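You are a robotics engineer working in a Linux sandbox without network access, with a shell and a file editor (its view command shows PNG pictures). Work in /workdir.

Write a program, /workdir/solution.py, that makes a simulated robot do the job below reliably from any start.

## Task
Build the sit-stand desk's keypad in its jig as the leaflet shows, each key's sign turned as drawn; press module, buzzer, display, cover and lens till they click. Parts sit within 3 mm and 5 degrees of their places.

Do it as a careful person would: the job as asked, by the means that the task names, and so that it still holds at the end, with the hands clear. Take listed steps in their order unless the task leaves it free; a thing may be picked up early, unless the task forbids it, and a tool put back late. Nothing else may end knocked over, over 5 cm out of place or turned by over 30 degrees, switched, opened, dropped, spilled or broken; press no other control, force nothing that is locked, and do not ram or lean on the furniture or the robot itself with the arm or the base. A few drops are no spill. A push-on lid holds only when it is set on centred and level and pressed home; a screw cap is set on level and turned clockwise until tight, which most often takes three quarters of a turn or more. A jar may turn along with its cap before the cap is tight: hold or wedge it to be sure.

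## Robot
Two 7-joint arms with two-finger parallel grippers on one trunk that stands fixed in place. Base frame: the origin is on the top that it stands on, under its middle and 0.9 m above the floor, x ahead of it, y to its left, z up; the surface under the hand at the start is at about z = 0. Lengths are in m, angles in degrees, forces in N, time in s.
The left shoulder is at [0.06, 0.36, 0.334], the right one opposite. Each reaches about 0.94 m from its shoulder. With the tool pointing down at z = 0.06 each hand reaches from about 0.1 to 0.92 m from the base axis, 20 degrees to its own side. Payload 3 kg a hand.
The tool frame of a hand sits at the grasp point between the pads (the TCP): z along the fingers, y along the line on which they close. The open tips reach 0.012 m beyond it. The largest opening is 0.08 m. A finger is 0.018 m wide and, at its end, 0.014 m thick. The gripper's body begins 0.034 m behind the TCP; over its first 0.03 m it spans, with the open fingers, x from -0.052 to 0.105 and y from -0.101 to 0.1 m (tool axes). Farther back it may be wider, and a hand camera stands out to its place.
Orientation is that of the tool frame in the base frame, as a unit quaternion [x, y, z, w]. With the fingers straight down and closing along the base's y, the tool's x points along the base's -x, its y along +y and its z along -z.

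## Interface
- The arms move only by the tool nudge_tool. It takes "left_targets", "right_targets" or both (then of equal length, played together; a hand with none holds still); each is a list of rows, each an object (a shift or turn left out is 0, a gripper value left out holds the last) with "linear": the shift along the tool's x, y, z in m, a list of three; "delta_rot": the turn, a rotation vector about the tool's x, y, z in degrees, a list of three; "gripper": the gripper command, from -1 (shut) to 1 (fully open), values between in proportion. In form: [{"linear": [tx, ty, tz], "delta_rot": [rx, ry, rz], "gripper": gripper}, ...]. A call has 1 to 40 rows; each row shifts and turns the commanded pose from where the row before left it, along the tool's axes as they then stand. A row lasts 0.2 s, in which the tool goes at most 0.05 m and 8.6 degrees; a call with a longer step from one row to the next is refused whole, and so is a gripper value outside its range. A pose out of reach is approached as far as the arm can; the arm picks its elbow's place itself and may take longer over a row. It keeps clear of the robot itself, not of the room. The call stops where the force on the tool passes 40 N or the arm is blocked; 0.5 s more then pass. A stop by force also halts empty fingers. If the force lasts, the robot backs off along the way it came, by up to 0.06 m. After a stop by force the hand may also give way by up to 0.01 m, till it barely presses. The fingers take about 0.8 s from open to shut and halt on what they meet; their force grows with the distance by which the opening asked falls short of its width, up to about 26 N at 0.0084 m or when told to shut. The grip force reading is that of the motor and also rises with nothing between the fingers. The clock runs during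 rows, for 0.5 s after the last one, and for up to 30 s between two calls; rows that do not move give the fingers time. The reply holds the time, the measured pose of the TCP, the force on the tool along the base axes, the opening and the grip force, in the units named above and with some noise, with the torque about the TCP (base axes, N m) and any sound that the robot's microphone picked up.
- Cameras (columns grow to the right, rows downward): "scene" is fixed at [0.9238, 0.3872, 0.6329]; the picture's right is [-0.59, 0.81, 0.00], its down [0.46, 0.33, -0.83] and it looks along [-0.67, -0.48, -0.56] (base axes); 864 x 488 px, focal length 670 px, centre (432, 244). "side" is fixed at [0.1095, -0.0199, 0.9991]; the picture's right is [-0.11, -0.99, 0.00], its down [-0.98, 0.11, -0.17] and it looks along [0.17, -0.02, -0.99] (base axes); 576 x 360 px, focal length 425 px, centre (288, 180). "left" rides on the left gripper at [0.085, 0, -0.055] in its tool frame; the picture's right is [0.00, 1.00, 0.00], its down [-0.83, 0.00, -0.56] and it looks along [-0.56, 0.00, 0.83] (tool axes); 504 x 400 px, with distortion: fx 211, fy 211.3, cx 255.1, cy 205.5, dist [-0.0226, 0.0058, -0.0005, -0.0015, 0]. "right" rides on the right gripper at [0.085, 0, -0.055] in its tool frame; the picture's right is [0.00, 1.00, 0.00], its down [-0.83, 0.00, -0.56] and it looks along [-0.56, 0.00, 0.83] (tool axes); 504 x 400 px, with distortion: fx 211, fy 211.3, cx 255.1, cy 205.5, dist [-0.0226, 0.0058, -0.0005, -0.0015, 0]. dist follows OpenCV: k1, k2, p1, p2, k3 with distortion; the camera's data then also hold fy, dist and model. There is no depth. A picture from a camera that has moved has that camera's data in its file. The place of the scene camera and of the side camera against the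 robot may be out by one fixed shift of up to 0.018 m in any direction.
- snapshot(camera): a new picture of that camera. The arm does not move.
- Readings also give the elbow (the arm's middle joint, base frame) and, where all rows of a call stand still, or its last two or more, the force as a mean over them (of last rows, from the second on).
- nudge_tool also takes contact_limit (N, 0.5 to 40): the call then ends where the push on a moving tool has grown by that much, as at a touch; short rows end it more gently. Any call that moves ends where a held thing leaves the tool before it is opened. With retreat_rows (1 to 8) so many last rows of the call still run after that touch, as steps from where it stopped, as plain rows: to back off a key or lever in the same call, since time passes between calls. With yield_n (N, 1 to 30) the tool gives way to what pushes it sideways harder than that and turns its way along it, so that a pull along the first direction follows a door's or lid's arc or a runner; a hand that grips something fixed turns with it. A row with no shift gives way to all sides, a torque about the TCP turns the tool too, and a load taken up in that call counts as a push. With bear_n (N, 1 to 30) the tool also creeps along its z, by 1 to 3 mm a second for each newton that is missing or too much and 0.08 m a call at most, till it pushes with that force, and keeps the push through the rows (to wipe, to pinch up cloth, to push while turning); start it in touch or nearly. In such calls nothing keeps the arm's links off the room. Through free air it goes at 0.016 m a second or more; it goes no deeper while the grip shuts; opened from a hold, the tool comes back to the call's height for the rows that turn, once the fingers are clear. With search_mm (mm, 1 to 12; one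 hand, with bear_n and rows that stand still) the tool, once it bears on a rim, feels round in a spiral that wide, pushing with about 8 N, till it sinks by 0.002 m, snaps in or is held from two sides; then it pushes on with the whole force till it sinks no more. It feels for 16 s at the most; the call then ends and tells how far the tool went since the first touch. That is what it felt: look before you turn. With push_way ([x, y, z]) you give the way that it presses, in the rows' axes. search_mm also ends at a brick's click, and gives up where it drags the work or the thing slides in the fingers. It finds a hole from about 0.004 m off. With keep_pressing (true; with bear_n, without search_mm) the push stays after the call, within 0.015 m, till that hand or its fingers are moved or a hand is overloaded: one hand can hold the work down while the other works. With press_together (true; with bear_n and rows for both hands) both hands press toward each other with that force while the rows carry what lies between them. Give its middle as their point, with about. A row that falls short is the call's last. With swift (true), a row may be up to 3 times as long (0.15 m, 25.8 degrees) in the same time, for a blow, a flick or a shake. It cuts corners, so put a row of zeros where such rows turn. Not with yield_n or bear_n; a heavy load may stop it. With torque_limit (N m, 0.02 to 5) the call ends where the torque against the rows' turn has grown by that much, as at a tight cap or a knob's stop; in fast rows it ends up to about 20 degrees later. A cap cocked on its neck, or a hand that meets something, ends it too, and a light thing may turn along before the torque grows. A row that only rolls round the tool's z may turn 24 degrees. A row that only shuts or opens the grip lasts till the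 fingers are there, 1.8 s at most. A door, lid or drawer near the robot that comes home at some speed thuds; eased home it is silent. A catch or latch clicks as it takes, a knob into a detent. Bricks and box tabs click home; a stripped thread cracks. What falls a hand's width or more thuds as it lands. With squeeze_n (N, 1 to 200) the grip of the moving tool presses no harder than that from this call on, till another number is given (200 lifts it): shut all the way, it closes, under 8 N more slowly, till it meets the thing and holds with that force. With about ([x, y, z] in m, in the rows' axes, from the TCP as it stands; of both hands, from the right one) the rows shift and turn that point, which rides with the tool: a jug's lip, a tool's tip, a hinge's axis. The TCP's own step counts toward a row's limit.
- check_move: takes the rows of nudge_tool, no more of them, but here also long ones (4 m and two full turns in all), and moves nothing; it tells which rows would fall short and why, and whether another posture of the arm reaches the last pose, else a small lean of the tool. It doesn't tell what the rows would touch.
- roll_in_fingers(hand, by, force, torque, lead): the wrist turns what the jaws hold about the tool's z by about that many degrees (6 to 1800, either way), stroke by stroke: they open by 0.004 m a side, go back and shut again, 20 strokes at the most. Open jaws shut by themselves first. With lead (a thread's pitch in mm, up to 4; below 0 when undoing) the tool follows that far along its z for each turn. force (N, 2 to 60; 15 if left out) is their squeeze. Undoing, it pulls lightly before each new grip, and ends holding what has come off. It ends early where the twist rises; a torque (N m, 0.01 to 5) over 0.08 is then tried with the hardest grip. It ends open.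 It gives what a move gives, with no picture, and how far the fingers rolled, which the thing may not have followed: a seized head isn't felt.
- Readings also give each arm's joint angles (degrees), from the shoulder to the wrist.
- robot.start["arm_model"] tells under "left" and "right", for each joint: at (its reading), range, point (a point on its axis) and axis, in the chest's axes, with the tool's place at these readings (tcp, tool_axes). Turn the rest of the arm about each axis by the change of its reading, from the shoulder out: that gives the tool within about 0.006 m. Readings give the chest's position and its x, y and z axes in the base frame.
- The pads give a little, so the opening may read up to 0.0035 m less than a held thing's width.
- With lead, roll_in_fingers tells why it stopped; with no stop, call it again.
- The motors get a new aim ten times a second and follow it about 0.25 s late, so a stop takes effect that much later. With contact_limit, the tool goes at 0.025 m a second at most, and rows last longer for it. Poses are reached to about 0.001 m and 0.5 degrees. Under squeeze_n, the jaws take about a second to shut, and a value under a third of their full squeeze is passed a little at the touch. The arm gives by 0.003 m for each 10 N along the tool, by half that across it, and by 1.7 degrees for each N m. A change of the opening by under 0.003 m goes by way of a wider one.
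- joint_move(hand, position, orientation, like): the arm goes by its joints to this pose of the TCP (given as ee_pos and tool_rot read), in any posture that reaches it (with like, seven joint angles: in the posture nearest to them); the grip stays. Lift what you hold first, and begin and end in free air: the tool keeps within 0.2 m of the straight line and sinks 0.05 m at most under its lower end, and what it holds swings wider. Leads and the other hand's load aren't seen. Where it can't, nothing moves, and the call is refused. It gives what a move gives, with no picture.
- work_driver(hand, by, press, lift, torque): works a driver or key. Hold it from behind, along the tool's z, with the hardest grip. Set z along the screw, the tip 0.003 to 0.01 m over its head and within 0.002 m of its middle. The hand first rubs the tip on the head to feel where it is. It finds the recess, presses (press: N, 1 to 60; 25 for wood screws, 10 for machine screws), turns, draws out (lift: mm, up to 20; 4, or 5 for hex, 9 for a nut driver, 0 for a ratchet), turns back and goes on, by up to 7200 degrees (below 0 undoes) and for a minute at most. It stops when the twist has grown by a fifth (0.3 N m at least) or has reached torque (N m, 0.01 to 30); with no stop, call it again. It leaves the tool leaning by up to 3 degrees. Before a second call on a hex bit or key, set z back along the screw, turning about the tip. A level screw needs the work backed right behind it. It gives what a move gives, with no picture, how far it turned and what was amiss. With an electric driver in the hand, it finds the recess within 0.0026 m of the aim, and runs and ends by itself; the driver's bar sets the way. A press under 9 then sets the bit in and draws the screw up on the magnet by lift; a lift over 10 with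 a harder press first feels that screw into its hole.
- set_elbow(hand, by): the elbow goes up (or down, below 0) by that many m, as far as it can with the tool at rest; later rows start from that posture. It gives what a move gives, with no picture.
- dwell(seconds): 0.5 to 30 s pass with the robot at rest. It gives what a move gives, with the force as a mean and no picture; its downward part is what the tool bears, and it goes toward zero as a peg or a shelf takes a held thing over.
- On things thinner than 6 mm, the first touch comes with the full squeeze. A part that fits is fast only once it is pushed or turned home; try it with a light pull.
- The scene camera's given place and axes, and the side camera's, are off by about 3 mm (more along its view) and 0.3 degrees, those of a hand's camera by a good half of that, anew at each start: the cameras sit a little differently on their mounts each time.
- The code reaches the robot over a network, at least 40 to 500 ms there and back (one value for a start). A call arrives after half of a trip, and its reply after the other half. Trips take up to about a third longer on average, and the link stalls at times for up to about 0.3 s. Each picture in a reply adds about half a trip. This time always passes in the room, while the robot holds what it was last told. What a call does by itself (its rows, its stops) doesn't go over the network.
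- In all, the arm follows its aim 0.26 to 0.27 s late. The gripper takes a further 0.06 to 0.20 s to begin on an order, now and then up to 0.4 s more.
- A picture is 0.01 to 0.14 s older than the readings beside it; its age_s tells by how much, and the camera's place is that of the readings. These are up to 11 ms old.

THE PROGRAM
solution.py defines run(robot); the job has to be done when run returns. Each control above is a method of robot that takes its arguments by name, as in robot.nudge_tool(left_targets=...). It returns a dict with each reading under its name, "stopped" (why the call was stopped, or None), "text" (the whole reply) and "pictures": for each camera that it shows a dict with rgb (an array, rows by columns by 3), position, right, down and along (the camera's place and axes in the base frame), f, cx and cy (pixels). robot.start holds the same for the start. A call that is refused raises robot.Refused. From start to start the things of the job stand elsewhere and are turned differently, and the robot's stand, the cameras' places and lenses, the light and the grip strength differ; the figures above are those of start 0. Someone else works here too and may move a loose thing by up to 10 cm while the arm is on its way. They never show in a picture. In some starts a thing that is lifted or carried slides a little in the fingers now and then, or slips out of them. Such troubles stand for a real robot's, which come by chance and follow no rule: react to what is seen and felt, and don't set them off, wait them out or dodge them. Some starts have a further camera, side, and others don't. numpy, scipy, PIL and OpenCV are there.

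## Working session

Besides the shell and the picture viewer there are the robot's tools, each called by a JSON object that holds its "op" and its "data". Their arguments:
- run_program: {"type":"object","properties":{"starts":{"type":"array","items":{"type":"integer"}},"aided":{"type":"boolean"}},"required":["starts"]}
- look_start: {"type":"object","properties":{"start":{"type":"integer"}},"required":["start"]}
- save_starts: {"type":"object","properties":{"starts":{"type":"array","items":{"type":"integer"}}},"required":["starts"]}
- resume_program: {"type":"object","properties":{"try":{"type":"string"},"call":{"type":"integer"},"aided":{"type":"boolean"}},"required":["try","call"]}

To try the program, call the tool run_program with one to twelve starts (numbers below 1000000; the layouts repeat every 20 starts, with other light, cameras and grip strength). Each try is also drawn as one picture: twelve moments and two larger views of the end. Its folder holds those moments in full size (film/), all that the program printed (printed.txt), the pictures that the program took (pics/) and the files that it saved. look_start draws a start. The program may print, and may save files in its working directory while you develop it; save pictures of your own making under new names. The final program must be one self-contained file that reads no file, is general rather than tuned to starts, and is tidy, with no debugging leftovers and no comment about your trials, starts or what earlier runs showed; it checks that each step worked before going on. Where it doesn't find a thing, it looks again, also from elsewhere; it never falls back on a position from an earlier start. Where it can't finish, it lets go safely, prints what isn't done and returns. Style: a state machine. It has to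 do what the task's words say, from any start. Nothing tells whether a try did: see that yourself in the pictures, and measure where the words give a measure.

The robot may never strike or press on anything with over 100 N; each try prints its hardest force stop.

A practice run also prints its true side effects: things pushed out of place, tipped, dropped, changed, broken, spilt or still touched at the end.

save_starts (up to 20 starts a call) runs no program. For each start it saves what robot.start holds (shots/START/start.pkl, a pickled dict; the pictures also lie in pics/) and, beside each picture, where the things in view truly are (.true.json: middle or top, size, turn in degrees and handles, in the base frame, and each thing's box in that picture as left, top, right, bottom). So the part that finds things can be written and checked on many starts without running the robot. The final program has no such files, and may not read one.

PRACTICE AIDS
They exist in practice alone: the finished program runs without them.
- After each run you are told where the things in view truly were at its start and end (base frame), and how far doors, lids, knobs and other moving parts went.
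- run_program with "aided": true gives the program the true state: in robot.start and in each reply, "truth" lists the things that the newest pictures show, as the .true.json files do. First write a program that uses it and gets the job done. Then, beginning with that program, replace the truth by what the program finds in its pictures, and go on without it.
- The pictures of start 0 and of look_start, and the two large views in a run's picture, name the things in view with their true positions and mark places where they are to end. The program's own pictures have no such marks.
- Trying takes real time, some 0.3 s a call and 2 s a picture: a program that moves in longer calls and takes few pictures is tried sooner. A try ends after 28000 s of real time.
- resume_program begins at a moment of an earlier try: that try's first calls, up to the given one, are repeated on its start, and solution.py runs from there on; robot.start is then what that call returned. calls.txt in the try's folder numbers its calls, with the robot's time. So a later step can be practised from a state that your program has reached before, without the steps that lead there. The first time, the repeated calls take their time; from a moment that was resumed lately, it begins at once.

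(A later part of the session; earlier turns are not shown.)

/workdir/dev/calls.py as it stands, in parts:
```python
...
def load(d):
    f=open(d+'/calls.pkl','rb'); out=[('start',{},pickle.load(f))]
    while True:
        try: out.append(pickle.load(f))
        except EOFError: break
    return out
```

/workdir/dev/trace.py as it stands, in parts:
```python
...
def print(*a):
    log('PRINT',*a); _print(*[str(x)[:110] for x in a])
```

```bash
cd /workdir; sed -n 250,330p runs/037_start93/log.txt | cut -c1-260
```

```text
   [473 check] right hand would fall short: row 5 (row 5: the arm would meet the other arm; short by 0.015 m and 5.0 degrees; no clear posture re
   [474 check] right hand would fall short: row 14 (row 14: the arm would meet the other arm; short by 0.03 m and 0.0 degrees; no clear posture r
   guide circuit board -1.14 0.13 -0.95 -0.00 0.01 -0.03
   placed key dome -0.38 -0.09 0.60 -0.35 -0.49 0.00 0.75 2
NEXT_STEP #478 t=693.2 cpu=112 right key dome
CHOOSE_GRASP #478 t=693.2 cpu=112 right key dome
   plan right key dome shift cost 19.9 open 30 grasp 122.67 63.05 16.65 -1.43 18.00 179.71
INSPECT #479 t=693.2 cpu=116 right key dome
   measure key dome 121.33 62.88 10.03 42.74 168.58 151.53 0.73 moved 0.0 2
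CHOOSE_GRASP #487 t=707.1 cpu=116 right key dome
SEARCH #487 t=707.1 cpu=116 right key dome
   found key dome 97.24 -7.63 0.51 -0.00 0.00 -0.00 0.86
CHOOSE_GRASP #492 t=716.1 cpu=117 right key dome
   plan right key dome shift cost 20.3 open 30 grasp 120.87 113.81 18.22 -4.44 18.03 179.07
INSPECT #493 t=716.1 cpu=122 right key dome
   measure key dome 122.11 113.21 12.19 26.06 172.30 162.62 0.77 moved 3.3 2
CHOOSE_GRASP #501 t=731.8 cpu=123 right key dome
   plan right key dome shift cost 17.4 open 30 grasp 124.53 113.34 20.06 -0.87 26.00 179.93
PICK #502 t=731.8 cpu=128 right key dome
   feel True  {'limit': 4, 'step': 0.004} 128.40 113.50 27.50 -0.91 25.76 -179.53 [-0.9, 0.4, -0.2]
   settle [-0.2, -0.7, -0.7] 0.3
   feel True  {'limit': 4} 124.70 113.40 19.20 -0.90 26.24 179.88 [-0.2, -0.2, -0.3]
   closed 14.5
   feel True  {'limit': 8, 'step': 0.004} 124.10 113.00 31.70 -0.90 26.24 179.88 [0.0, 0.1, 0.0]
LAY_DOWN #510 t=750.3 cpu=128 right key dome
   [511 check] right hand would fall short: row 20, 21, 22, 23, 24 (row 20: joint 5 at its end (1 is at the shoulder); short by 0.005 m and 0.0 d
   [512 check] right hand would fall short: row 27, 28 (row 27: joint 2, 5 at its end (1 is at the shoulder); short by 0.025 m and 1.0 degrees; n
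   feel True   260.10 -34.30 28.10 -25.29 43.14 30.59 [0.3, -0.3, 0.9]
   feel False  {'step': 0.001} 260.40 -34.60 23.70 -25.29 43.14 30.59 [-0.3, 0.2, 1.9]
CHOOSE_GRASP #519 t=764.2 cpu=128 right key dome
SEARCH #519 t=764.2 cpu=128 right key dome
   found key dome 97.11 -7.64 0.54 -0.00 0.00 -0.00 0.86
CHOOSE_GRASP #528 t=771.2 cpu=129 right key dome
RECONSIDER #528 t=771.2 cpu=249 right key dome
PRINT key dome: there is no way to take it
   [532 set_e] right hand out of reach, approached as far as the arm can: row 1
   unwound right 283.70 -70.60 96.60 -17.10 29.08 30.54 [-21.0, 35.0, 66.0, 139.0, -23.0, 63.0, 37.0] -> 379.80 -149.50 300.00 -0.00 0.11 0.23 [16.0, -28.0, 17.0, 151.0, 10.0, 57.0, 25.0]
SEARCH #533 t=811.0 cpu=249 right key dome
   found key dome 97.83 -7.85 0.79 -0.00 0.00 0.00 0.85
   found key dome 195.58 37.65 24.10 -89.88 -2.50 19.58 0.48
CHOOSE_GRASP #541 t=817.4 cpu=251 right key dome
   plan right key dome shift cost 1.8 open 30 grasp 195.45 42.21 32.14 -48.98 -1.36 91.60
INSPECT #542 t=817.4 cpu=254 right key dome
   measure key dome 170.80 45.33 16.89 90.00 0.80 0.51 0.48 moved 26.9 2
CHOOSE_GRASP #550 t=833.0 cpu=255 right key dome
   plan right key dome shift cost 15.5 open 26 grasp 170.83 41.73 29.09 -0.00 -0.00 -179.49
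INSPECT #551 t=833.0 cpu=260 right key dome
   measure key dome 174.07 36.80 16.89 -89.99 -1.55 0.99 0.61 moved 9.1 2
CHOOSE_GRASP #558 t=847.8 cpu=261 right key dome
   plan right key dome shift cost 13.8 open 26 grasp 174.01 40.40 29.09 -0.00 -0.00 -179.01
PICK #559 t=847.8 cpu=266 right key dome
   feel True  {'limit': 4, 'step': 0.004} 175.40 40.90 36.90 -0.11 -0.12 -179.20 [0.4, 0.2, -0.1]
   settle [0.8, 0.1, -0.4] 0.2
   feel True  {'limit': 4} 174.10 41.00 28.50 -0.11 -0.12 -179.31 [-0.1, 0.2, 0.4]
   closed 0.0
PRINT key dome: the fingers did not close on it
RECOVER #568 t=868.0 cpu=266 right key dome
CHOOSE_GRASP #569 t=869.3 cpu=266 right key dome
   plan left key dome shift cost 16.3 open 26 grasp 174.01 40.40 29.09 -0.00 -0.00 -179.01
INSPECT #573 t=887.8 cpu=272 left key dome
   measure key dome 174.07 36.80 16.89 -89.99 -1.55 0.99 0.61 moved 0.0 2
CHOOSE_GRASP #580 t=898.6 cpu=273 left key dome
SEARCH #580 t=898.6 cpu=273 left key dome
   found key dome 255.96 -37.97 16.91 45.69 -77.54 120.51 0.71
CHOOSE_GRASP #589 t=910.9 cpu=273 left key dome
   plan left key dome shift cost 2.5 open 30 grasp 252.09 -40.25 25.93 13.20 -22.40 30.51
INSPECT #590 t=910.9 cpu=276 left key dome
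   measure key dome 255.88 -37.76 16.61 47.59 -76.39 121.92 0.76 moved 0.4 2
CHOOSE_GRASP #598 t=927.1 cpu=277 left key dome
   plan left key dome shift cost 0.8 open 30 grasp 252.07 -40.13 25.64 13.75 -22.07 31.92
PICK #599 t=927.1 cpu=278 left key dome
   feel True  {'limit': 4, 'step': 0.004} 248.00 -43.10 33.70 13.40 -22.15 31.81 [0.4, -0.2, -0.7]
   settle [-0.8, -0.3, -0.1] 0.3
   feel True  {'limit': 4} 251.70 -40.70 26.00 13.96 -21.84 32.04 [0.1, 0.3, 0.3]
   closed 14.4
   feel True  {'limit': 8, 'step': 0.004} 252.00 -40.10 37.90 13.96 -21.84 32.04 [0.7, 0.2, 0.4]
LAY_DOWN #607 t=941.3 cpu=278 left key dome
   feel True   301.80 14.30 28.40 24.84 -42.91 -149.72 [0.2, 0.8, -0.3]
   feel False  {'step': 0.001} 301.60 13.60 22.70 24.84 -42.91 -149.72 [0.7, -0.5, 0.2]
CHOOSE_GRASP #614 t=956.5 cpu=279 left key dome
SEARCH #614 t=956.5 cpu=279 left key dome
```

```bash
cd /workdir; ls runs/037_start93; grep -n "key dome" runs/037_start93/log.txt | grep -E "found|measure|plan" | head -40 | cut -c1-200; ls shots; python3 - <<'E'
import json,glob
for f in sorted(glob.glob('shots/13/pics/*.true.json'))[:1]:
    d=json.load(open(f))
    for t in (d if isinstance(d,list) else d.get('things',d)):
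        print(t)
E
```

```text
calls.pkl
calls.txt
film
film.png
log.txt
pics
printed.txt
solution.py
states.pkl
9:   found key dome 169.33 443.96 9.22 0.00 0.00 -0.00 0.77
10:   found key dome 119.25 113.19 10.50 130.24 115.06 82.94 0.77
11:   found key dome 181.70 350.83 9.45 0.00 0.00 -0.00 0.76
13:   found key dome 121.33 62.88 10.03 42.74 168.58 151.53 0.73
175:   plan left key dome shift cost 2.9 open 30 grasp 172.95 446.05 24.35 -22.00 38.11 30.00
177:   measure key dome 170.24 444.16 9.22 0.00 0.00 -0.01 0.65 moved 0.9 2
179:   plan left key dome shift cost 0.8 open 30 grasp 173.86 446.25 24.35 -22.00 38.11 29.99
191:   plan right key dome direct cost 1.0 open 30 grasp 294.05 39.85 24.20 -0.10 0.29 44.97
193:   measure key dome 294.22 40.55 8.96 0.00 -0.00 -150.03 0.76 moved 0.8 2
195:   plan right key dome direct cost -1.3 open 30 grasp 294.22 40.55 23.96 0.00 -0.00 44.97
214:   plan left key dome shift cost 5.1 open 30 grasp 186.59 350.83 24.49 0.00 49.00 -0.00
216:   measure key dome 182.56 350.96 9.54 0.00 0.00 -0.01 0.74 moved 0.9 2
218:   plan left key dome shift cost 1.8 open 30 grasp 187.44 350.96 24.59 0.01 49.00 -0.01
229:   plan right key dome direct cost 0.9 open 30 grasp 295.17 40.20 24.78 -0.63 0.27 44.98
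231:   measure key dome 294.99 40.46 9.82 -0.63 0.27 -120.09 0.74 moved 0.4 2
233:   plan right key dome direct cost -1.4 open 30 grasp 295.06 40.62 24.82 -0.63 0.27 44.91
256:   plan right key dome shift cost 19.9 open 30 grasp 122.67 63.05 16.65 -1.43 18.00 179.71
258:   measure key dome 121.33 62.88 10.03 42.74 168.58 151.53 0.73 moved 0.0 2
261:   found key dome 97.24 -7.63 0.51 -0.00 0.00 -0.00 0.86
263:   plan right key dome shift cost 20.3 open 30 grasp 120.87 113.81 18.22 -4.44 18.03 179.07
265:   measure key dome 122.11 113.21 12.19 26.06 172.30 162.62 0.77 moved 3.3 2
267:   plan right key dome shift cost 17.4 open 30 grasp 124.53 113.34 20.06 -0.87 26.00 179.93
281:   found key dome 97.11 -7.64 0.54 -0.00 0.00 -0.00 0.86
288:   found key dome 97.83 -7.85 0.79 -0.00 0.00 0.00 0.85
289:   found key dome 195.58 37.65 24.10 -89.88 -2.50 19.58 0.48
291:   plan right key dome shift cost 1.8 open 30 grasp 195.45 42.21 32.14 -48.98 -1.36 91.60
293:   measure key dome 170.80 45.33 16.89 90.00 0.80 0.51 0.48 moved 26.9 2
295:   plan right key dome shift cost 15.5 open 26 grasp 170.83 41.73 29.09 -0.00 -0.00 -179.49
297:   measure key dome 174.07 36.80 16.89 -89.99 -1.55 0.99 0.61 moved 9.1 2
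299:   plan right key dome shift cost 13.8 open 26 grasp 174.01 40.40 29.09 -0.00 -0.00 -179.01
308:   plan left key dome shift cost 16.3 open 26 grasp 174.01 40.40 29.09 -0.00 -0.00 -179.01
310:   measure key dome 174.07 36.80 16.89 -89.99 -1.55 0.99 0.61 moved 0.0 2
313:   found key dome 255.96 -37.97 16.91 45.69 -77.54 120.51 0.71
315:   plan left key dome shift cost 2.5 open 30 grasp 252.09 -40.25 25.93 13.20 -22.40 30.51
317:   measure key dome 255.88 -37.76 16.61 47.59 -76.39 121.92 0.76 moved 0.4 2
319:   plan left key dome shift cost 0.8 open 30 grasp 252.07 -40.13 25.64 13.75 -22.07 31.92
331:   found key dome 308.14 17.55 9.07 -0.00 0.00 -0.00 0.69
333:   plan right key dome direct cost 0.9 open 30 grasp 308.14 17.55 24.07 -0.00 0.00 45.00
335:   measure key dome 308.57 18.10 8.81 0.00 0.00 -0.01 0.83 moved 0.7 2
337:   plan right key dome direct cost -1.4 open 30 grasp 308.57 18.10 23.81 0.00 0.00 44.99
0
1
10
11
12
13
14
15
16
17
18
19
2
3
4
5
6
7
8
9
{'name': 'circuit board', 'centre': [0.38, 0.285, 0.019], 'size': [0.202, 0.05, 0.005], 'yaw': -90.0, 'tilt': 0, 'foot_top_z': [0.016, 0.021], 'box': [52, 47, 194, 86]}
{'name': 'key dome', 'centre': [0.122, 0.063, 0.005], 'size': [0.016, 0.016, 0.01], 'yaw': -59.0, 'tilt': 180, 'foot_top_z': [0.0, 0.01]}
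{'name': 'key dome', 'centre': [0.17, 0.444, 0.013], 'size': [0.016, 0.016, 0.01], 'yaw': 48.0, 'tilt': 0, 'foot_top_z': [0.008, 0.018]}
{'name': 'key dome', 'centre': [0.12, 0.113, 0.005], 'size': [0.016, 0.016, 0.01], 'yaw': -105.0, 'tilt': 180, 'foot_top_z': [0.0, 0.01]}
{'name': 'key dome', 'centre': [0.182, 0.351, 0.013], 'size': [0.016, 0.016, 0.01], 'yaw': -90.0, 'tilt': 0, 'foot_top_z': [0.008, 0.018]}
{'name': 'key frame', 'centre': [0.29, 0.185, 0.013], 'size': [0.135, 0.046, 0.011], 'yaw': -90.0, 'tilt': 0, 'foot_top_z': [0.008, 0.019], 'box': [-10, -2, 90, 10]}
{'name': 'arrow keycap', 'centre': [0.375, 0.156, 0.016], 'size': [0.026, 0.026, 0.016], 'yaw': -84.0, 'tilt': 0, 'foot_top_z': [0.008, 0.025], 'box': [26, 53, 59, 75]}
{'name': 'arrow keycap', 'centre': [0.244, -0.129, 0.016], 'size': [0.026, 0.026, 0.016], 'yaw': 54.0, 'tilt': 0, 'foot_top_z': [0.008, 0.025]}
{'name': 'sit keycap', 'centre': [0.206, 0.004, 0.016], 'size': [0.026, 0.026, 0.016], 'yaw': 116.0, 'tilt': 0, 'foot_top_z': [0.008, 0.025]}
{'name': 'stand keycap', 'centre': [0.191, -0.096, 0.016], 'size': [0.026, 0.026, 0.016], 'yaw': -15.0, 'tilt': 0, 'foot_top_z': [0.008, 0.025]}
{'name': 'radio module', 'centre': [0.156, 0.299, 0.013], 'size': [0.018, 0.012, 0.01], 'yaw': -146.0, 'tilt': 0, 'foot_top_z': [0.008, 0.018]}
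{'name': 'buzzer', 'centre': [0.225, 0.354, 0.013], 'size': [0.012, 0.012, 0.01], 'yaw': -75.0, 'tilt': 0, 'foot_top_z': [0.008, 0.018]}
{'name': 'height display', 'centre': [0.301, 0.453, 0.013], 'size': [0.046, 0.024, 0.01], 'yaw': 128.0, 'tilt': 0, 'foot_top_z': [0.008, 0.018], 'box': [212, -2, 246, 20]}
{'name': 'keypad cover', 'centre': [0.38, 0.015, 0.015], 'size': [0.21, 0.058, 0.014], 'yaw': -90.0, 'tilt': 0, 'foot_top_z': [0.008, 0.022], 'box': [-9, 44, 36, 89]}
{'name': 'display lens', 'centre': [0.29, -0.112, 0.019], 'size': [0.05, 0.027, 0.006], 'yaw': -90.0, 'tilt': 0, 'foot_top_z': [0.016, 0.022]}
{'name': 'spray bottle trigger', 'centre': [0.613, 0.467, 0.225], 'handles': [[0.614, 0.461, 0.22]], 'moves': 'turns', 'axis': [0.97, 0.24, 0.0], 'pivot': [0.612, 0.472, 0.248], 'now': -0.0, 'shut_open': [0.0, 20.0], 'box': [236, 261, 246, 288]}
```

```bash
cd /workdir; cat src/f_arm.py; sed -n 275,305p src/g_plan.py; cat dev/st.py dev/q2.py dev/q3.py
```

```text
# ---------------------------------------------------------------- arms

DOWN = np.diag([-1.0, 1.0, -1.0])
GIVE = 0.3 * MM         # of the arm, along the tool, for each newton
WRIST_BACK, WRIST_ASIDE = 0.21, 0.088       # where the wrist lies from the TCP
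FOLDED, STRETCHED = 0.215, 0.8              # how near to the shoulder and how far from it the wrist gets
ROOMY = 0.35                                # how far from the base the wrist turns freely
EASY_POSTURE = [0, -10, 0, 140, 0, 50, 0]


class Trouble(Exception):
    """A step did not go as planned; the job takes it up again."""


def tool_pose(position, yaw, pitch=0.0):
    """The tool pointing down; a pitch above zero lifts the camera's side."""
    return make_pose(position, turn(Z, yaw) @ turn(Y, pitch) @ DOWN)


def looking_at(point, yaw, pitch, distance):
    """The tool pose from which the hand's camera looks straight at a point."""
    tool = tool_pose(NEITHER, yaw, pitch)
    return shifted(tool, point - apply(tool @ CAMERA, distance * Z))


def backed_off(tool, distance):
    return shifted(tool, -distance * tool[:3, 2])


class Arm:
    """One arm: keeps track of its commanded pose and turns poses into rows."""

    def __init__(self, robot, side, sounds):
        self.robot, self.side, self.sounds = robot, side, sounds
        self.sign = 1 if side == 'left' else -1
        start = robot.start
        self.shoulder = np.array(start['chest position']) + start['arm_model'][side]['point'][0]
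        self.bases = self.shoulder[:2] * [[1, 1], [1, -1]]
        self.posts = [posts_round(base) for base in self.bases]
        self.rest = tool_pose((0.3, 0.62 * self.sign, 0.2), 0)
        self.stood_back = 0     # degrees by which the idle arm is turned backward from its rest
        self.mount = Mount()
        self.read(start)
        self.aim, self.width = self.pose, self.opening

    def read(self, reply):
        self.stopped = reply.get('stopped') or ''
        self.pose = make_pose(reply[self.side + '_ee_pos'],
                              Rotation.from_quat(reply[self.side + '_tool_rot']).as_matrix())
        self.opening = reply[self.side + '_opening']
        self.force = np.array(reply[self.side + '_force'])
        self.joints = reply[self.side + '_joint angles']
        self.sounds += re.findall('snap|click|pop', str(reply.get('heard')))

    @property
    def resting(self):
        return self.stood_back > 0 or gap_between(self.pose, self.rest)[0] < 0.03

    @property
    def wound_up(self):
        """Whether the upper arm or the forearm is rolled so far round that little is in reach."""
        return max(abs(self.joints[2]), abs(self.joints[4])) > 110

    def wrist(self, pose):
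        """A pose as yaw, lean and twist; the yaw is counted the way that the wrist can get there."""
        lean = swing(-Z, pose[:3, 2])
        yaw = yaw_of(make_pose(rotation=turn(-lean) @ pose[:3, :3] @ DOWN))
        reach = pose[:3, 3] - self.shoulder
        middle = np.degrees(np.arctan2(reach[1], reach[0])) - 45 * self.sign
        return middle + wrap(yaw - middle), lean, abs(wrap(yaw - middle))

    def effort(self, pose):
        """How awkward it is for the arm to work at a pose and to rise from it; beyond 10 it is not worth trying."""
        reach = apply(pose, -WRIST_BACK * Z) - self.shoulder
        risen = reach + Z * np.clip(-reach[2], 0, 0.05)

        def passes(post):
            along = np.clip((post - self.bases[0]) @ reach[:2] / (reach[:2] @ reach[:2]), 0, 1)
            return np.linalg.norm(self.bases[0] + along * reach[:2] - post)

        fold = (risen @ risen + WRIST_ASIDE ** 2 - FOLDED ** 2) / (
            2 * WRIST_ASIDE * np.sqrt(risen @ risen - (risen @ pose[:3, 2]) ** 2 + 1e-9))
        if fold < 0.5 or np.linalg.norm(reach) > STRETCHED or passes(MAST[1].pose[:2, 3]) < 0.1:
            return np.inf
        tightness = (max(0, 1.1 - fold) / 0.18, max(0, 0.195 - passes(self.bases[1])) / 0.018)
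        return (np.square(tightness).sum() + (self.wrist(pose)[2] / 150) ** 4
                + ((np.linalg.norm(reach[:2]) - 0.44) / 0.3) ** 2)

    def crowding(self, pose, opening):
        """A cost like the effort, for a hand that comes near the base of either arm."""
        nearest = np.linalg.norm(self.bases - pose[:2, 3], axis=1).argmin()
        if np.linalg.norm(pose[:2, 3] - self.bases[nearest]) > 0.26:
            return 0.0
        balls = hand_balls(round(opening / MM))
        room = min((post.distance(apply(pose, balls[:, :3])) - balls[:, 3]).min() for post in self.posts[nearest])
        return (max(0, 4 * MM - room) / (1.5 * MM)) ** 2

    def strain(self, pose, opening):
        return self.effort(pose) + self.crowding(pose, opening)

    def roomy(self, pose):
        """The pose, moved so far from the arm's own base that the hand is free to rise and to turn."""
        away = (apply(pose, -WRIST_BACK * Z) - self.shoulder) * [1, 1, 0]
        return shifted(pose, unit(away) * max(0, ROOMY - np.linalg.norm(away)))

    def course(self, start, goal):
        """Points from start to goal: a straight line, bent where it comes near the arm's own base."""
        points = np.linspace(start, goal, 41) - self.shoulder
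        radii = np.hypot(points[:, 0], points[:, 1])
        points[:, :2] *= np.maximum(1, min(ROOMY, radii[0], radii[-1]) / radii)[:, None]
        return points + self.shoulder

    def path(self, start, goals, step, turn_step=7.5):
        poses = []
        for goal in goals:
            (yaw0, lean0, _), (yaw1, lean1, _) = self.wrist(start), self.wrist(goal)
            distance, angle = gap_between(start, goal)
            if angle < 30 and distance < 0.1:
                yaw1 = yaw0 + wrap(yaw1 - yaw0)
            course = self.course(start[:3, 3], goal[:3, 3])
            length = 40 * np.linalg.norm(np.diff(course, axis=0), axis=1).max()
            sweep = abs(yaw1 - yaw0) + np.linalg.norm(lean1 - lean0)
            count = max(1, int(np.ceil(max(length / step, sweep / turn_step) - 1e-6)))
            for t in np.arange(1, count + 1) / count:
                rotation = turn(lean0 + t * (lean1 - lean0)) @ turn(Z, yaw0 + t * (yaw1 - yaw0)) @ DOWN
                poses.append(make_pose([np.interp(40 * t, np.arange(41), c) for c in course.T], rotation))
            start = goal
        return poses

    @staticmethod
    def rows(start, poses):
        steps = [inverse(a) @ b for a, b in zip([start] + poses, poses)]
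        return [{'linear': s[:3, 3].tolist(), 'delta_rot': turn_of(s[:3, :3]).tolist()} for s in steps]

    def send(self, rows, end, **options):
        """Runs rows that should end at a pose. Tells whether they did."""
        reply = self.robot.nudge_tool(**{self.side + '_targets': rows}, **options)
        self.read(reply)
        distance, angle = gap_between(self.pose, end)
        self.aim = end if not self.stopped and distance < 3 * MM and angle < 1 else self.pose
        return not self.stopped and distance < 12 * MM and angle < 4

    def move(self, *goals, step=0.04, **options):
        poses = self.path(self.aim, goals, step)
        for first in range(0, len(poses), 40):
            piece = poses[first:first + 40]
            if not self.send(self.rows(self.aim, piece), piece[-1], **options):
                return False
        return True

    def can_reach(self, *goals):
        paths = (self.path(self.aim, goals, 0.04 * scale, 7.5 * scale) for scale in (1, 2, 4, 8))
        rows = self.rows(self.aim, next(poses for poses in paths if len(poses) <= 40))
        try:
            reply = self.robot.check_move(**{self.side + '_targets': rows})
        except self.robot.Refused:
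            return False
        return 'short' not in reply['text']

    def move_by_joints(self, goal):
        """Goes to a pose in free air, into an easy posture."""
        orientation = Rotation.from_matrix(goal[:3, :3]).as_quat().tolist()
        try:
            self.read(self.robot.set_elbow(hand=self.side, by=0.3))
            self.read(self.robot.joint_move(hand=self.side, position=goal[:3, 3].tolist(),
                                            orientation=orientation, like=EASY_POSTURE))
        except self.robot.Refused as refusal:
            print(f'The {self.side} arm keeps its posture: {refusal}')
        self.aim = self.pose

    def stand_back(self, angle):
        """Turns the idle arm about its base, which takes its shoulder out of the other arm's way."""
        base = make_pose(self.shoulder)
        if angle != self.stood_back:
            self.move(*[base @ flat_pose(NEITHER, part * self.sign) @ inverse(base) @ self.rest
                        for part in np.linspace(self.stood_back, angle, 5)[1:]])
        self.stood_back = angle

    def settle(self, goal, gains=(0.7, 0.45, 0.3)):
        """Brings the tool onto a goal close by. It lands with some scatter, so the corrections fade."""
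        for gain in gains:
            miss = goal[:3, 3] - self.pose[:3, 3]
            twist = turn_of(goal[:3, :3] @ self.pose[:3, :3].T)
            self.move(make_pose(self.aim[:3, 3] + gain * miss, turn(gain * twist) @ self.aim[:3, :3]))

    def feel(self, shift, limit=3, step=2 * MM):
        """Shifts the tool slowly. Tells whether it got there without a touch."""
        return self.move(shifted(self.aim, shift), step=step, contact_limit=limit)

    def bear(self, force, shifts=(NEITHER,) * 8, **options):
        """Pushes along the fingers with a force while the tool shifts, then eases off where it has got to."""
        self.send([{'linear': (shift @ self.aim[:3, :3]).tolist()} for shift in shifts], self.aim,
                  bear_n=force, **options)
        if not self.stopped:
            push = max(0.0, -self.force @ self.pose[:3, 2])
            self.send([{'linear': [0, 0, -GIVE * push]}], self.pose)

    def wiggle(self, centre, radius):
        """Bears lightly on the work and circles round a place, so that a part on a rim drops in."""
        circle = [centre + radius * turn(Z, angle) @ X for angle in range(0, 361, 30)]
        self.bear(3, np.diff([self.pose[:3, 3], *[centre] * 3, *circle, *[centre] * 3], axis=0) * [1, 1, 0])

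    def set_width(self, width):
        self.width = float(np.clip(width, 0, FULL_OPENING))
        self.send([{'gripper': 2 * self.width / FULL_OPENING - 1}, {}, {}], self.aim)

    def grip(self):
        """Closes the fingers gently on a thing, and then with the full squeeze."""
        self.send([{'gripper': -1}], self.aim, squeeze_n=6)
        self.send([{'gripper': -1}, {}], self.aim, squeeze_n=200)

    def look(self):
        picture = self.robot.snapshot(camera=self.side)['pictures'][self.side]
        return View(picture, self.pose, self.width, self.mount)
                                          maxiter=40, popsize=7, tol=0, seed=0, polish=False)
            plans += plans_at(best.x)
        for plan in plans:
            plan.cost += self.detour(plan.arm, plan.grasp)
        return plans

    def layings(self, arm, held, grip, opening):
        """Tool poses that lay a held thing down on a free spot of the mat, the best first."""
        bench, shape = self.bench, held.kind.shape
        spots = np.array([[x, y, MAT_TOP + 4 * MM] for x in np.arange(0.22, 0.47, 0.015)
                          for y in np.arange(-0.36, 0.37, 0.02)])
        room = np.min([block.distance(spots) for block in bench.solids() + bench.risers + [bench.leaflet]]
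                      + [-bench.mat.distance(spots - Z) + 0.01], axis=0)
        worth = np.minimum(room, 0.06) - 0.1 * np.abs(spots[:, :2] - (0.36, 0.05 * arm.sign)).sum(1)
        spots = [spots[i] for i in np.argsort(-worth) if room[i] > shape.size[1] / 2 + 0.012]
        things = [block for block in bench.obstacles() if block is not TABLE and block is not bench.mat]
        points = hand_points(opening + 0.01, held, grip)
        for pitch in best_pitch(grip)[0] * np.array([1, 0.8, 0.5]):
            turned = [tool_pose(NEITHER, yaw, pitch) for yaw in range(0, 360, 30 if held.kind.small else 90)]
            turned = [shifted(tool, -np.r_[apply(tool @ grip, shape.centre)[:2], apply(tool, points)[:, 2].min()])
                      for tool in turned]
            for spot in spots:
                tools = [shifted(tool, spot - 4 * MM * Z) for tool in turned]
                tools = [tool for tool in tools if arm.effort(tool) < 2.5
                         and bench.mat.distance(apply(tool @ grip, shape.skin) - Z).max() < -3 * MM
                         and is_clear(apply(tool, points), things, 3 * MM)]
                yield from sorted(tools, key=arm.effort)[:2]

    def is_free_way(self, arm, start, goals, points, margin=4 * MM):
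        obstacles = self.bench.obstacles()
        return all(is_clear(apply(pose, points), obstacles, margin) for pose in arm.path(start, goals, 0.025, 12)[:-1])
# bench from a run's states.pkl
exec(open('/workdir/dev/lib.py').read())
from calls import load
ALL={s.kind.name:s.kind for s in STEPS}
def states(d):
    f=open(d+'/states.pkl','rb'); out=[]
    while True:
        try: out.append(pickle.load(f))
        except EOFError: return out
def rundir(a): return _g.glob('/workdir/runs/'+a.replace(':','_start'))[0]
class Rb: start=pickle.load(open('/workdir/shots/0/start.pkl','rb'))
def bench_at(d,n):
    s=[s for s in states(d) if s[0]<=n][-1]; b=Bench()
    b.loose=[Thing(ALL[k],p,sc) for k,p,sc in s[2]]
    b.built={STEPS[i]:Thing(STEPS[i].kind,p) for i,p in s[3].items()}; b.jig=s[4]
    b.mat,b.leaflet,*b.risers=[Block(v['pose'],v['half'],v['round']) for v in s[5]]
    arms=[Arm(Rb,'right',[]),Arm(Rb,'left',[])]
    for a,(e,o,w) in zip(arms,s[6]): a.pose=a.aim=a.rest; a.mount.error=e; a.mount.offsets=[o]*99; a.mount.white=w
    return b,arms
def view_at(c,i,arms):
    n,kw,r=c[i]; side=kw['camera']; j=max(k for k in range(i) if side+'_ee_pos' in c[k][2] and c[k][0]!='check_move')
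    return View(r['pictures'][side],tool_of(c[j][2],side),c[j][2][side+'_opening'],arms[side=='left'].mount)
def why(b,pts,but=None):
    names={id(TABLE):'table',id(b.mat):'mat'}
    for i,bl in enumerate(b.obstacles(but)):
        d=bl.distance(pts)
        if d.min()<0.0004: print('    hits',names.get(id(bl),i),np.round(bl.pose[:3,3]*1e3),np.round(bl.half*1e3),'by %.1f'%(d.min()*1e3),'at',np.round(pts[d.argmin()]*1e3))
# plans offline: python3 dev/q2.py 020:37,172,module[,index]
exec(open('/workdir/dev/st.py').read())
def desc(p):
    g=grip_of(p.thing,p.grasp); a=p.arm
    c=apply(inverse(p.grasp)@p.thing.pose,p.thing.kind.body.pose[:3,3])*1e3
    yaw,lean,_=a.wrist(p.grasp); pitch=lean@turn(Z,yaw)@Y
    return '%s %s%s %s c%.1f r%.1f e%.1f cr%.1f yaw%.0f p%.0f o%.0f at%s bite%.1f lay%s'%(a.side[0],p.thing.kind.name[:8],np.round(p.thing.centre[:2]*1e3),'direct' if p.seat is not None else 'bar' if p.bar else 'shift',p.cost,p.risk,a.effort(p.grasp),a.crowding(p.grasp,p.opening),yaw,pitch,p.opening*1e3,np.round(c,1),bite_in(p.thing.kind,g)*1e3,np.round(best_pitch(g)))
if __name__=='__main__':
  for arg in sys.argv[1:]:
    a,n,name,*idx=arg.split(','); b,arms=bench_at(rundir(a),int(n)); pl=Planner(b,arms)
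    things=[t for t in b.loose if name in t.kind.name]
    if idx: things=[things[int(i)] for i in idx]
    step=next(s for s in STEPS if s.kind is things[0].kind and s not in b.built)
    print(arg,[np.round(t.centre*1e3) for t in things]); t=time.time(); k=0
    for i,P in enumerate(pl.plans(step,things)):
        L=list(itertools.islice(P,2))
        for p in L: print('   ',i,'%.0fs'%(time.time()-t),desc(p))
        if L and L[0].seat is None:
            p=L[0]; t1=time.time(); b.loose.remove(p.thing); g=grip_of(p.thing,p.grasp); T=next(pl.layings(p.arm,p.thing,g,width_in(p.thing.kind,g)),None); b.loose.append(p.thing)
            print('        laying',T is not None and pp(T@make_pose(rotation=DOWN)),'%.1fs'%(time.time()-t1))
        k+=bool(L)
        if k>=2 or L and i==0: break
    print('    total %.0fs'%(time.time()-t))
exec(open('/workdir/dev/q2.py').read().split("if __name__")[0])
a,n,name=sys.argv[1].split(','); b,arms=bench_at(rundir(a),int(n)); pl=Planner(b,arms)
t=[t for t in b.loose if name in t.kind.name][0]
for p in sorted(pl.tight_plans(t),key=lambda p:p.cost)[:int(sys.argv[2])]:
    p.opening=width_in(t.kind,inverse(p.grasp)@t.pose)+p.spares[0]*MM
    room=clearance(apply(p.grasp,hand_points(p.opening)),b.obstacles(t),0.01)
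    print(desc(p),'room %.1f'%(room*1e3),np.round(p.grasp[:3,3]*1e3,1))
```

```bash
cd /workdir; sed -n 15,70p runs/037_start96/log.txt | cut -c1-220; python3 dev/q3.py 037:93,528,dome 6
```

```text
   found stand key 247.27 -286.85 9.33 0.00 -0.00 11.08 0.64
   found sit key 332.27 -267.98 9.32 -0.00 0.00 74.49 0.61
   found radio module 182.78 171.63 9.54 0.00 -0.00 82.02 0.72
   found arrow key 291.26 -206.92 9.39 0.00 0.00 -171.99 0.64
   found arrow key 304.25 -322.56 6.20 14.98 0.29 31.07 0.60
   found buzzer 163.57 278.64 9.26 -0.00 -0.00 0.00 0.78
NEXT_STEP #102 t=150.1 cpu=42 right 
CHOOSE_GRASP #102 t=150.1 cpu=42 right circuit board
   plan right circuit board direct cost 1.5 open 64 grasp 379.84 119.63 28.16 -0.01 -0.00 90.04
INSPECT #104 t=150.1 cpu=42 right circuit board
   measure circuit board 380.12 134.88 17.14 0.01 0.00 -90.05 0.78 moved 0.4 2
CHOOSE_GRASP #112 t=192.6 cpu=43 right circuit board
   plan right circuit board direct cost -0.2 open 64 grasp 380.11 119.88 28.14 0.01 0.00 89.95
PICK #113 t=192.6 cpu=43 right circuit board
   feel True  {'limit': 4, 'step': 0.004} 379.90 120.20 35.70 -0.00 0.16 90.16 [0.0, 0.2, 1.1]
   settle [-0.1, 0.0, 0.1] 0.2
   feel True  {'limit': 4} 380.10 119.90 28.20 -0.00 -0.16 89.84 [0.1, -0.2, -0.5]
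   closed 48.9
   feel True  {'limit': 8, 'step': 0.004} 379.80 120.20 40.30 -0.00 -0.16 89.84 [-0.6, -0.7, -0.3]
CARRY #121 t=207.5 cpu=43 right circuit board
   inhand [-0.1, -0.0, -0.1] [-0.0, -0.3, -0.0] 0.86 268
   inhand [-0.1, -0.0, -0.1] [-0.0, -0.3, -0.0] 0.85 268
INSERT #124 t=210.6 cpu=43 right circuit board
   settle [0.4, 0.7, -0.2] 0.3
   feel False   -0.30 -5.94 3.60 -0.49 -0.16 0.64 [-17.9, 2.7, 0.9]
   bear None 3  1.14 -4.95 4.44 -1.05 -0.40 0.64 [-31.4, 1.6, 3.4]
   feel False   1.14 -5.59 4.14 -1.05 -0.40 0.39 [-3.9, 1.6, 1.0]
   bear None 3  0.89 -5.19 3.88 -1.46 -0.65 0.47 [-18.5, 0.1, 1.4]
   feel False   0.89 -5.49 3.68 -1.46 -0.65 0.47 [-3.2, 0.3, 0.3]
   [136 nudge] the right tool went since the first touch: [0.0054, -0.0012, -0.0012] | stopped in row 8 (right hand): it sank and bears again, or is held from two sides; the commanded pose is now the measured one
   bear None 8 {'search_mm': 3} 1.67 -1.00 1.93 -0.18 0.32 5.25 [0.7, 1.1, 0.6]
CHECK #138 t=251.2 cpu=43 right circuit board
   placed circuit board 1.05 1.80 -0.24 -0.68 0.33 -0.35 0.79 2
PRINT circuit board: it is not home
RECOVER #143 t=256.3 cpu=43 right circuit board
CHOOSE_GRASP #144 t=258.5 cpu=43 right circuit board
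RECONSIDER #144 t=258.5 cpu=46 right circuit board
PRINT circuit board: there is no way to take it
   [148 set_e] right hand out of reach, approached as far as the arm can: row 1
   unwound right 196.10 43.90 57.70 -39.64 -3.81 95.52 [69.0, 29.0, 7.0, 122.0, -17.0, 68.0, -7.0] -> 380.10 -149.10 299.80 -0.11 0.11 -0.11 [16.0, -28.0, 17.0, 151.0, 10.0, 57.0, 26.0]
SEARCH #149 t=271.9 cpu=46 right circuit board
   found circuit board 201.86 -0.97 15.20 -0.08 -0.90 -90.15 0.85
CHOOSE_GRASP #157 t=280.3 cpu=51 right circuit board
CHECK #161 t=288.9 cpu=51 right circuit board
   placed circuit board 0.87 1.52 -0.09 -0.84 0.10 -0.24 0.85 2
NEXT_STEP #166 t=293.5 cpu=51 right circuit board
CHOOSE_GRASP #166 t=293.5 cpu=51 right radio module
   plan right radio module direct cost 0.4 open 26 grasp 182.78 171.63 25.04 0.00 -0.00 82.02
INSPECT #168 t=293.5 cpu=51 right radio module
   measure radio module 183.70 171.88 8.99 0.00 0.00 81.23 0.56 moved 1.1 2
CHOOSE_GRASP #176 t=306.2 cpu=51 right radio module
   plan right radio module direct cost -1.3 open 26 grasp 183.70 171.88 24.49 0.00 0.00 81.23
PICK #177 t=306.2 cpu=51 right radio module
   feel True  {'limit': 4, 'step': 0.004} 183.30 170.80 32.60 -0.10 -0.24 81.49 [0.4, 1.4, 0.7]
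   settle [0.4, -0.5, 0.0] 0.5
   feel True  {'limit': 4} 183.80 171.80 24.40 0.35 0.30 80.99 [0.0, -0.2, -0.2]
r key dome[97. -8.] shift c52.2 r51.0 e0.1 cr0.0 yaw158 p-23 o81 at[-6.6 31.1 13.5] bite1.7 lay[-22.   1.] room -1.4 [119.6  16.7  14. ]
l key dome[97. -8.] shift c52.2 r51.0 e0.1 cr0.0 yaw-202 p-23 o81 at[-6.6 31.1 13.5] bite1.7 lay[-22.   1.] room -1.4 [119.6  16.7  14. ]
l key dome[97. -8.] shift c82.3 r81.1 e0.0 cr0.0 yaw-178 p-25 o83 at[ -7.3 -29.3  13.1] bite1.5 lay[-24.   1.] room -2.7 [110.3 -36.5  13. ]
r key dome[97. -8.] shift c82.4 r81.2 e0.1 cr0.0 yaw182 p-25 o83 at[ -7.3 -29.3  13.1] bite1.5 lay[-24.   1.] room -2.7 [110.3 -36.5  13. ]
l key dome[97. -8.] shift c86.5 r85.3 e0.1 cr0.0 yaw-76 p52 o80 at[-10.8 -32.8  14.9] bite0.2 lay[50.  2.] room -1.7 [130.3  -4.3  21.8]
r key dome[97. -8.] shift c88.1 r87.0 e0.1 cr0.0 yaw55 p51 o83 at[-10.9  31.8  14.1] bite0.5 lay[50.  1.] room -2.1 [125.7 -22.3  21.5]
```

```bash
cd /workdir; ls runs/037_start93/pics | head -100 | tr '\n' ' '; cat dev/trace.py dev/recorder.py
```

```text
000_left.json 000_left.png 000_right.json 000_right.png 000_scene.json 000_scene.png 000_side.json 000_side.png 008_right.json 008_right.png 012_right.json 012_right.png 017_right.json 017_right.png 021_right.json 021_right.png 026_right.json 026_right.png 030_right.json 030_right.png 035_right.json 035_right.png 039_right.json 039_right.png 044_right.json 044_right.png 048_right.json 048_right.png 053_right.json 053_right.png 061_left.json 061_left.png 065_left.json 065_left.png 070_left.json 070_left.png 074_left.json 074_left.png 079_left.json 079_left.png 083_left.json 083_left.png 088_left.json 088_left.png 092_left.json 092_left.png 097_left.json 097_left.png 102_left.json 102_left.png 107_left.json 107_left.png 115_right.json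 115_right.png 119_right.json 119_right.png 124_right.json 124_right.png 128_right.json 128_right.png 140_right.json 140_right.png 144_right.json 144_right.png 157_right.json 157_right.png 166_right.json 166_right.png 172_right.json 172_right.png 179_right.json 179_right.png 182_right.json 182_right.png 207_right.json 207_right.png 210_right.json 210_right.png 223_right.json 223_right.png 231_right.json 231_right.png 235_right.json 235_right.png 257_right.json 257_right.png 260_right.json 260_right.png 285_right.json 285_right.png 288_right.json 288_right.png 301_right.json 301_right.png 309_right.json 309_right.png 313_right.json 313_right.png 323_left.json 323_left.png 

# ================= development only: logs the states
def pp(P): return ' '.join('%.2f'%v for v in np.r_[P[:3,3]*1e3,turn_of(P[:3,:3]@turn(Z,-yaw_of(P)))[:2],yaw_of(P)])
def _wrap(cls,name,after=None,before=None):
    f=getattr(cls,name)
    def g(*a,**k):
        b=before(*a,**k) if before else None
        r=f(*a,**k)
        if after: after(r,b,*a,**k)
        return r
    setattr(cls,name,g)
def _state_before(name):
    def f(job):
        globals()['JOB']=job
        log(f'{name} #{REC._n} t={REC.clock} cpu={_time.process_time():.0f} {job.arm.side} {job.step.kind.name if job.step else ""}')
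        if name in('CHOOSE_GRASP','NEXT_STEP'):
            _pickle.dump((REC._n,name,[(t.kind.name,t.pose,t.score) for t in job.bench.loose],{STEPS.index(s):t.pose for s,t in job.bench.built.items()},job.bench.jig,[vars(b) for b in (job.bench.mat,job.bench.leaflet,*job.bench.risers)],[(a.mount.error,np.median(a.mount.offsets,axis=0),a.mount.white) for a in job.arms]),_STATES); _STATES.flush()
    return f
_STATES=open('states.pkl','wb')
for _s in State:
    if _s is not State.END: _wrap(Job,_s.name.lower(),before=_state_before(_s.name))
_wrap(Job,'choose_grasp',after=lambda r,b,j: r in(State.PICK,State.INSPECT) and log('   plan',j.plan.arm.side,j.plan.thing.kind.name,'direct' if j.plan.seat is not None else 'shift','cost %.1f'%j.plan.cost,'open %.0f'%(j.plan.opening*1e3),'grasp',pp(j.plan.grasp@make_pose(rotation=DOWN))))
_wrap(Job,'calibrate',after=lambda r,b,j: log('   jig',pp(r),j.arm.mount.error*[1e3,1e3,1e3,1,1,1,1e2]))
_wrap(Bench,'add',after=lambda r,b,s,t: log('   found',t.kind.name,pp(t.pose),'%.2f'%t.score))
_wrap(Bench,'measure',before=lambda s,t,v:t.pose,after=lambda r,b,s,t,v: log('   measure',t.kind.name,pp(t.pose),'%.2f'%t.score,'moved %.1f'%(np.linalg.norm(t.pose[:3,3]-b[:3,3])*1e3),len(v)))
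_wrap(Bench,'drop_vanished',before=lambda s,v:list(s.loose),after=lambda r,b,s,v:[log('   vanished',t.kind.name,pp(t.pose)) for t in b if t not in s.loose])
_wrap(Bench,'measure_placed',after=lambda r,b,s,st,v: log('   placed',st.kind.name,pp(inverse(s.place_of(st))@r.pose),'%.2f'%r.score,len(v)))
_wrap(Bench,'line_up',after=lambda r,b,s,g,v,bl:[log('   guide',g.name,pp(inverse(s.jig)@t.pose)) for t in s.built.values() if t.kind is g])
def _z(j):
    if j.held and j.plan.seat is not None and _STATE_NOW()=='insert': return pp(inverse(j.bench.place_of(j.step))@j.arm.pose@j.grip@inverse(j.plan.seat)@j.step.pose)
    return pp(j.arm.pose@make_pose(rotation=DOWN))
def _STATE_NOW():
    import sys
    f=sys._getframe()
    while f:
        if f.f_code.co_name=='insert': return 'insert'
        f=f.f_back
for _n in('feel','bear'):
    _wrap(Arm,_n,after=lambda r,b,a,*x,_n=_n,**k: log('  ',_n,r,x[0] if _n=='bear' else '',k or '',_z(JOB),a.force))
_wrap(Arm,'settle',after=lambda r,b,a,g,**k: log('   settle',np.round((a.pose[:3,3]-g[:3,3])*1e3,1),'%.1f'%gap_between(a.pose,g)[1]))
_wrap(Arm,'grip',after=lambda r,b,a: log('   closed %.1f'%(a.opening*1e3)))
_wrap(Job,'unwind',before=lambda j:(pp(j.arm.pose@make_pose(rotation=DOWN)),np.round(j.arm.joints)),after=lambda r,b,j: log('   unwound',j.arm.side,*b,'->',pp(j.arm.pose@make_pose(rotation=DOWN)),np.round(j.arm.joints)))
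_fit=fit_shape
def fit_shape(shape,start,views,freedom,*a,**k):
    r=_fit(shape,start,views,freedom,*a,**k)
    if freedom[1]==0.2: _G.append((r,views[0]))
    return r
_G=[]
def _grip(r,b,j,v):
    if _G:
        for f in (_G[0][0],max((g[0] for g in _G[1:]),key=lambda f:f.score)):
            c=j.held.kind.shape.centre; e=v.tool@j.grip
            log('   inhand',np.round(v.tool[:3,:3].T@(apply(f.pose,c)-apply(e,c))*1e3,1),np.round(v.tool[:3,:3].T@turn_of(f.pose[:3,:3]@e[:3,:3].T),1),'%.2f'%f.score,f.count)
    _G.clear()
_wrap(Job,'measure_held',after=_grip)
_print=print
def print(*a):
    log('PRINT',*a); _print(*[str(x)[:110] for x in a])


# ================= development only
import pickle as _pickle, traceback as _tb, time as _time
_LOG = open('log.txt', 'w', buffering=1) if not globals().get('_OFFLINE') else None
def log(*a):
    _print(*[np.round(x, 4).tolist() if isinstance(x, np.ndarray) else (round(float(x), 4) if isinstance(x, float) else x) for x in a], file=_LOG)
class _Rec:
    def __init__(s, robot):
        s._r = robot; s.start = robot.start; s.Refused = robot.Refused; s._n = 0; s.clock = 0
        s._f = open('calls.pkl', 'wb'); _pickle.dump(robot.start, s._f)
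    def __getattr__(s, name):
        def call(**kw):
            r = getattr(s._r, name)(**kw); s._n += 1
            _pickle.dump((name, kw, r), s._f); s._f.flush()
            lines = [l for l in r['text'].split('\n') if not l.startswith(('left_', 'right_', 'chest', 'clock', 'taken', 'left joints', 'right joints'))]
            lines = [l for l in lines if 'changed by as much' not in l and not l.startswith('stops so far')]
            if lines and name != 'snapshot' and not (name == 'check_move' and 'short' not in r['text']):
                log(f'   [{s._n} {name[:5]}]', ' | '.join(lines)[:(130 if name == 'check_move' else 260)])
            s.last = r; s.clock = r.get('clock', s.clock)
            if r.get('truth'): s.truth = r['truth']
            return r
        return call
_run = run
def run(robot):
    rec = _Rec(robot); t0 = _time.time(); c0 = _time.process_time()
    globals()['REC'] = rec
    try:
        _run(rec)
    except Exception:
        log(_tb.format_exc()); _print(_tb.format_exc()[-600:])
    log('real s', round(_time.time() - t0), 'cpu s', round(_time.process_time() - c0), 'calls', rec._n)
```

```bash
cd /workdir; python3 dev/cl.py 037:96 121 138 | cut -c1-330; cat dev/cl.py; head -14 runs/037_start96/log.txt | cut -c1-200; cat runs/037_start96/printed.txt | tail -20
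```

```text
121 nudge r 3 {'contact_limit': 8}  t207.5 379.80 120.20 40.30 -0.00 -0.16 89.84 F [-0.6, -0.7, -0.3] M [0.0, 0.02, 0.05] o48.9 33.1 [52, 33, 4, 120, -5, 27, -30]  
122 check 8 every row is in reach
123 nudge r 8   t210.6 199.40 -15.60 55.10 -0.08 -0.08 89.92 F [0.0, -0.4, 0.6] M [-0.02, 0.03, -0.01] o48.9 33.0 [59, 11, 7, 160, -9, 9, -15]  
124 snap right
125 nudge r 2   t212.8 199.70 -15.50 39.30 -0.00 -0.16 89.84 F [1.0, 0.4, -0.7] M [0.0, 0.0, 0.02] o48.8 32.5 [63, 15, 3, 159, -8, 6, -16]  
126 nudge r 1   t214.1 199.80 -14.50 40.20 -0.00 -0.16 89.84 F [0.1, -0.5, 0.1] M [0.01, 0.02, 0.0] o48.8 32.4 [63, 14, 3, 159, -8, 7, -16]  
127 nudge r 1   t215.3 200.60 -15.70 40.10 0.08 -0.08 90.32 F [0.4, 0.8, -0.9] M [0.0, -0.02, 0.02] o48.8 32.3 [62, 14, 4, 159, -8, 6, -16]  
128 nudge r 1   t216.5 200.60 -14.40 40.10 0.08 -0.08 90.32 F [0.2, -0.6, -1.0] M [0.0, -0.01, 0.01] o48.8 32.6 [62, 15, 4, 159, -8, 6, -16]  
129 nudge r 9 {'contact_limit': 3}  t219.0 194.50 -14.80 29.90 -0.16 0.49 90.65 F [-17.9, 2.7, 0.9] M [-0.01, 0.25, -0.14] o34.6 36.2 [62, 17, 4, 158, -8, 5, -16] stopped in row 7 (right hand): the force on the to 
130 nudge r 19 {'bear_n': 3}  t223.8 195.60 -16.00 30.90 -0.49 0.97 90.65 F [-33.4, 2.1, 2.8] M [0.01, 0.42, -0.23] o34.6 35.9 [61, 16, 5, 158, -8, 6, -17]  
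131 nudge r 1   t225.0 195.60 -16.20 30.80 -0.41 1.05 90.65 F [-31.4, 1.6, 3.4] M [-0.04, 0.41, -0.19] o34.5 35.7 [60, 16, 6, 158, -8, 6, -17]  
132 nudge r 4 {'contact_limit': 3}  t226.6 194.90 -16.20 30.50 -0.41 1.05 90.40 F [-3.9, 1.6, 1.0] M [0.02, 0.08, -0.11] o34.5 35.9 [60, 17, 6, 158, -8, 6, -17] stopped in row 2 (right hand): the force on the to 
133 nudge r 19 {'bear_n': 3}  t231.3 195.40 -15.90 30.00 -0.49 1.46 90.49 F [-20.3, -0.9, 3.7] M [0.02, 0.19, -0.31] o34.5 35.6 [59, 17, 7, 158, -7, 6, -18]  
134 nudge r 1   t232.5 195.40 -15.90 30.30 -0.65 1.46 90.49 F [-18.5, 0.1, 1.4] M [0.04, 0.22, -0.18] o34.5 35.8 [59, 17, 7, 158, -7, 6, -18]  
135 nudge r 4 {'contact_limit': 3}  t234.0 195.10 -15.90 30.10 -0.65 1.46 90.49 F [-3.2, 0.3, 0.3] M [-0.04, 0.04, -0.07] o34.5 36.3 [59, 17, 7, 158, -8, 6, -17] stopped in row 2 (right hand): the force on the to 
136 nudge r 8 {'bear_n': 8, 'search_mm': 3}  t247.8 200.60 -16.80 28.10 0.32 0.18 95.27 F [0.7, 1.1, 0.6] M [0.04, 0.0, -0.02] o19.6 35.7 [61, 17, 4, 158, -12, 4, -19] stopped in row 8 (right hand): it sank and bears a 
137 nudge r 3  g0.40 t249.8 200.50 -16.90 28.20 0.32 0.18 95.27 F [0.4, -0.8, 0.3] M [0.0, -0.01, -0.02] o55.8 0.0 [61, 17, 4, 158, -12, 4, -19]  
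138 nudge r 2   t251.2 199.70 -17.30 63.50 0.32 0.18 95.27 F [0.6, -0.1, -0.3] M [-0.02, -0.03, 0.02] o55.8 0.1 [56, 9, 10, 160, -8, 10, -22]  
# prints calls: python3 dev/cl.py 018:26 213 218
exec(open('/workdir/dev/st.py').read())
c=load(rundir(sys.argv[1]))
for i in range(int(sys.argv[2]),int(sys.argv[3])+1):
    n,kw,r=c[i]; side='left' if 'left_targets' in kw or kw.get('hand')=='left' else 'right'
    if n=='snapshot': print(i,'snap',kw['camera']); continue
    rows=kw.get(side+'_targets',[]); o={k:v for k,v in kw.items() if 'targets' not in k}
    if n=='check_move': print(i,'check',len(rows),r['text'][:150]); continue
    print(i,n[:5],side[0],len(rows),o or '','g%.2f'%rows[0]['gripper'] if rows and 'gripper' in rows[0] else '','t%.1f'%r['clock'],pp(tool_of(r,side)@make_pose(rotation=DOWN)),'F',r[side+'_force'],'M',r[side+'_moment'],'o%.1f'%(r[side+'_opening']*1e3),r[side+'_finger_force'],[round(x) for x in r[side+'_joint angles']],(r.get('stopped') or '')[:50],r.get('heard') or '')
CLEAR_VIEW #0 t=0 cpu=0 right 
FIND_LEAFLET #2 t=9.9 cpu=0 left 
SURVEY #10 t=20.5 cpu=1 right 
   jig 200.16 -0.02 16.00 -0.03 -0.03 -89.97 [-0.8043, 1.2169, 0.9161, -0.2064, 0.1107, -0.0165, 0.0405]
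   jig 200.20 -0.10 16.00 -0.03 -0.02 -90.01 [0.4069, -0.0475, -2.0436, -0.2032, 0.2526, 0.0027, 0.0103]
   found key frame 290.04 -48.04 9.30 -0.00 -0.00 114.07 0.85
   found circuit board 379.83 134.63 17.16 -0.01 -0.00 -89.96 0.84
   found cover 380.21 -134.93 9.31 0.47 -0.63 -89.98 0.64
   found key dome 306.82 114.87 9.12 -0.00 0.00 0.00 0.79
   found display 310.89 303.61 9.18 -0.00 -0.00 172.26 0.77
   found key dome 311.92 202.76 9.32 0.00 0.00 0.00 0.76
   found key dome 202.62 267.72 9.51 0.00 0.00 0.00 0.75
   found key dome 434.03 28.51 7.77 -4.88 87.34 93.37 0.74
   found lens 290.23 -261.92 17.07 0.00 -0.00 89.66 0.72
circuit board: it is not home
circuit board: there is no way to take it
The keypad is built.
```

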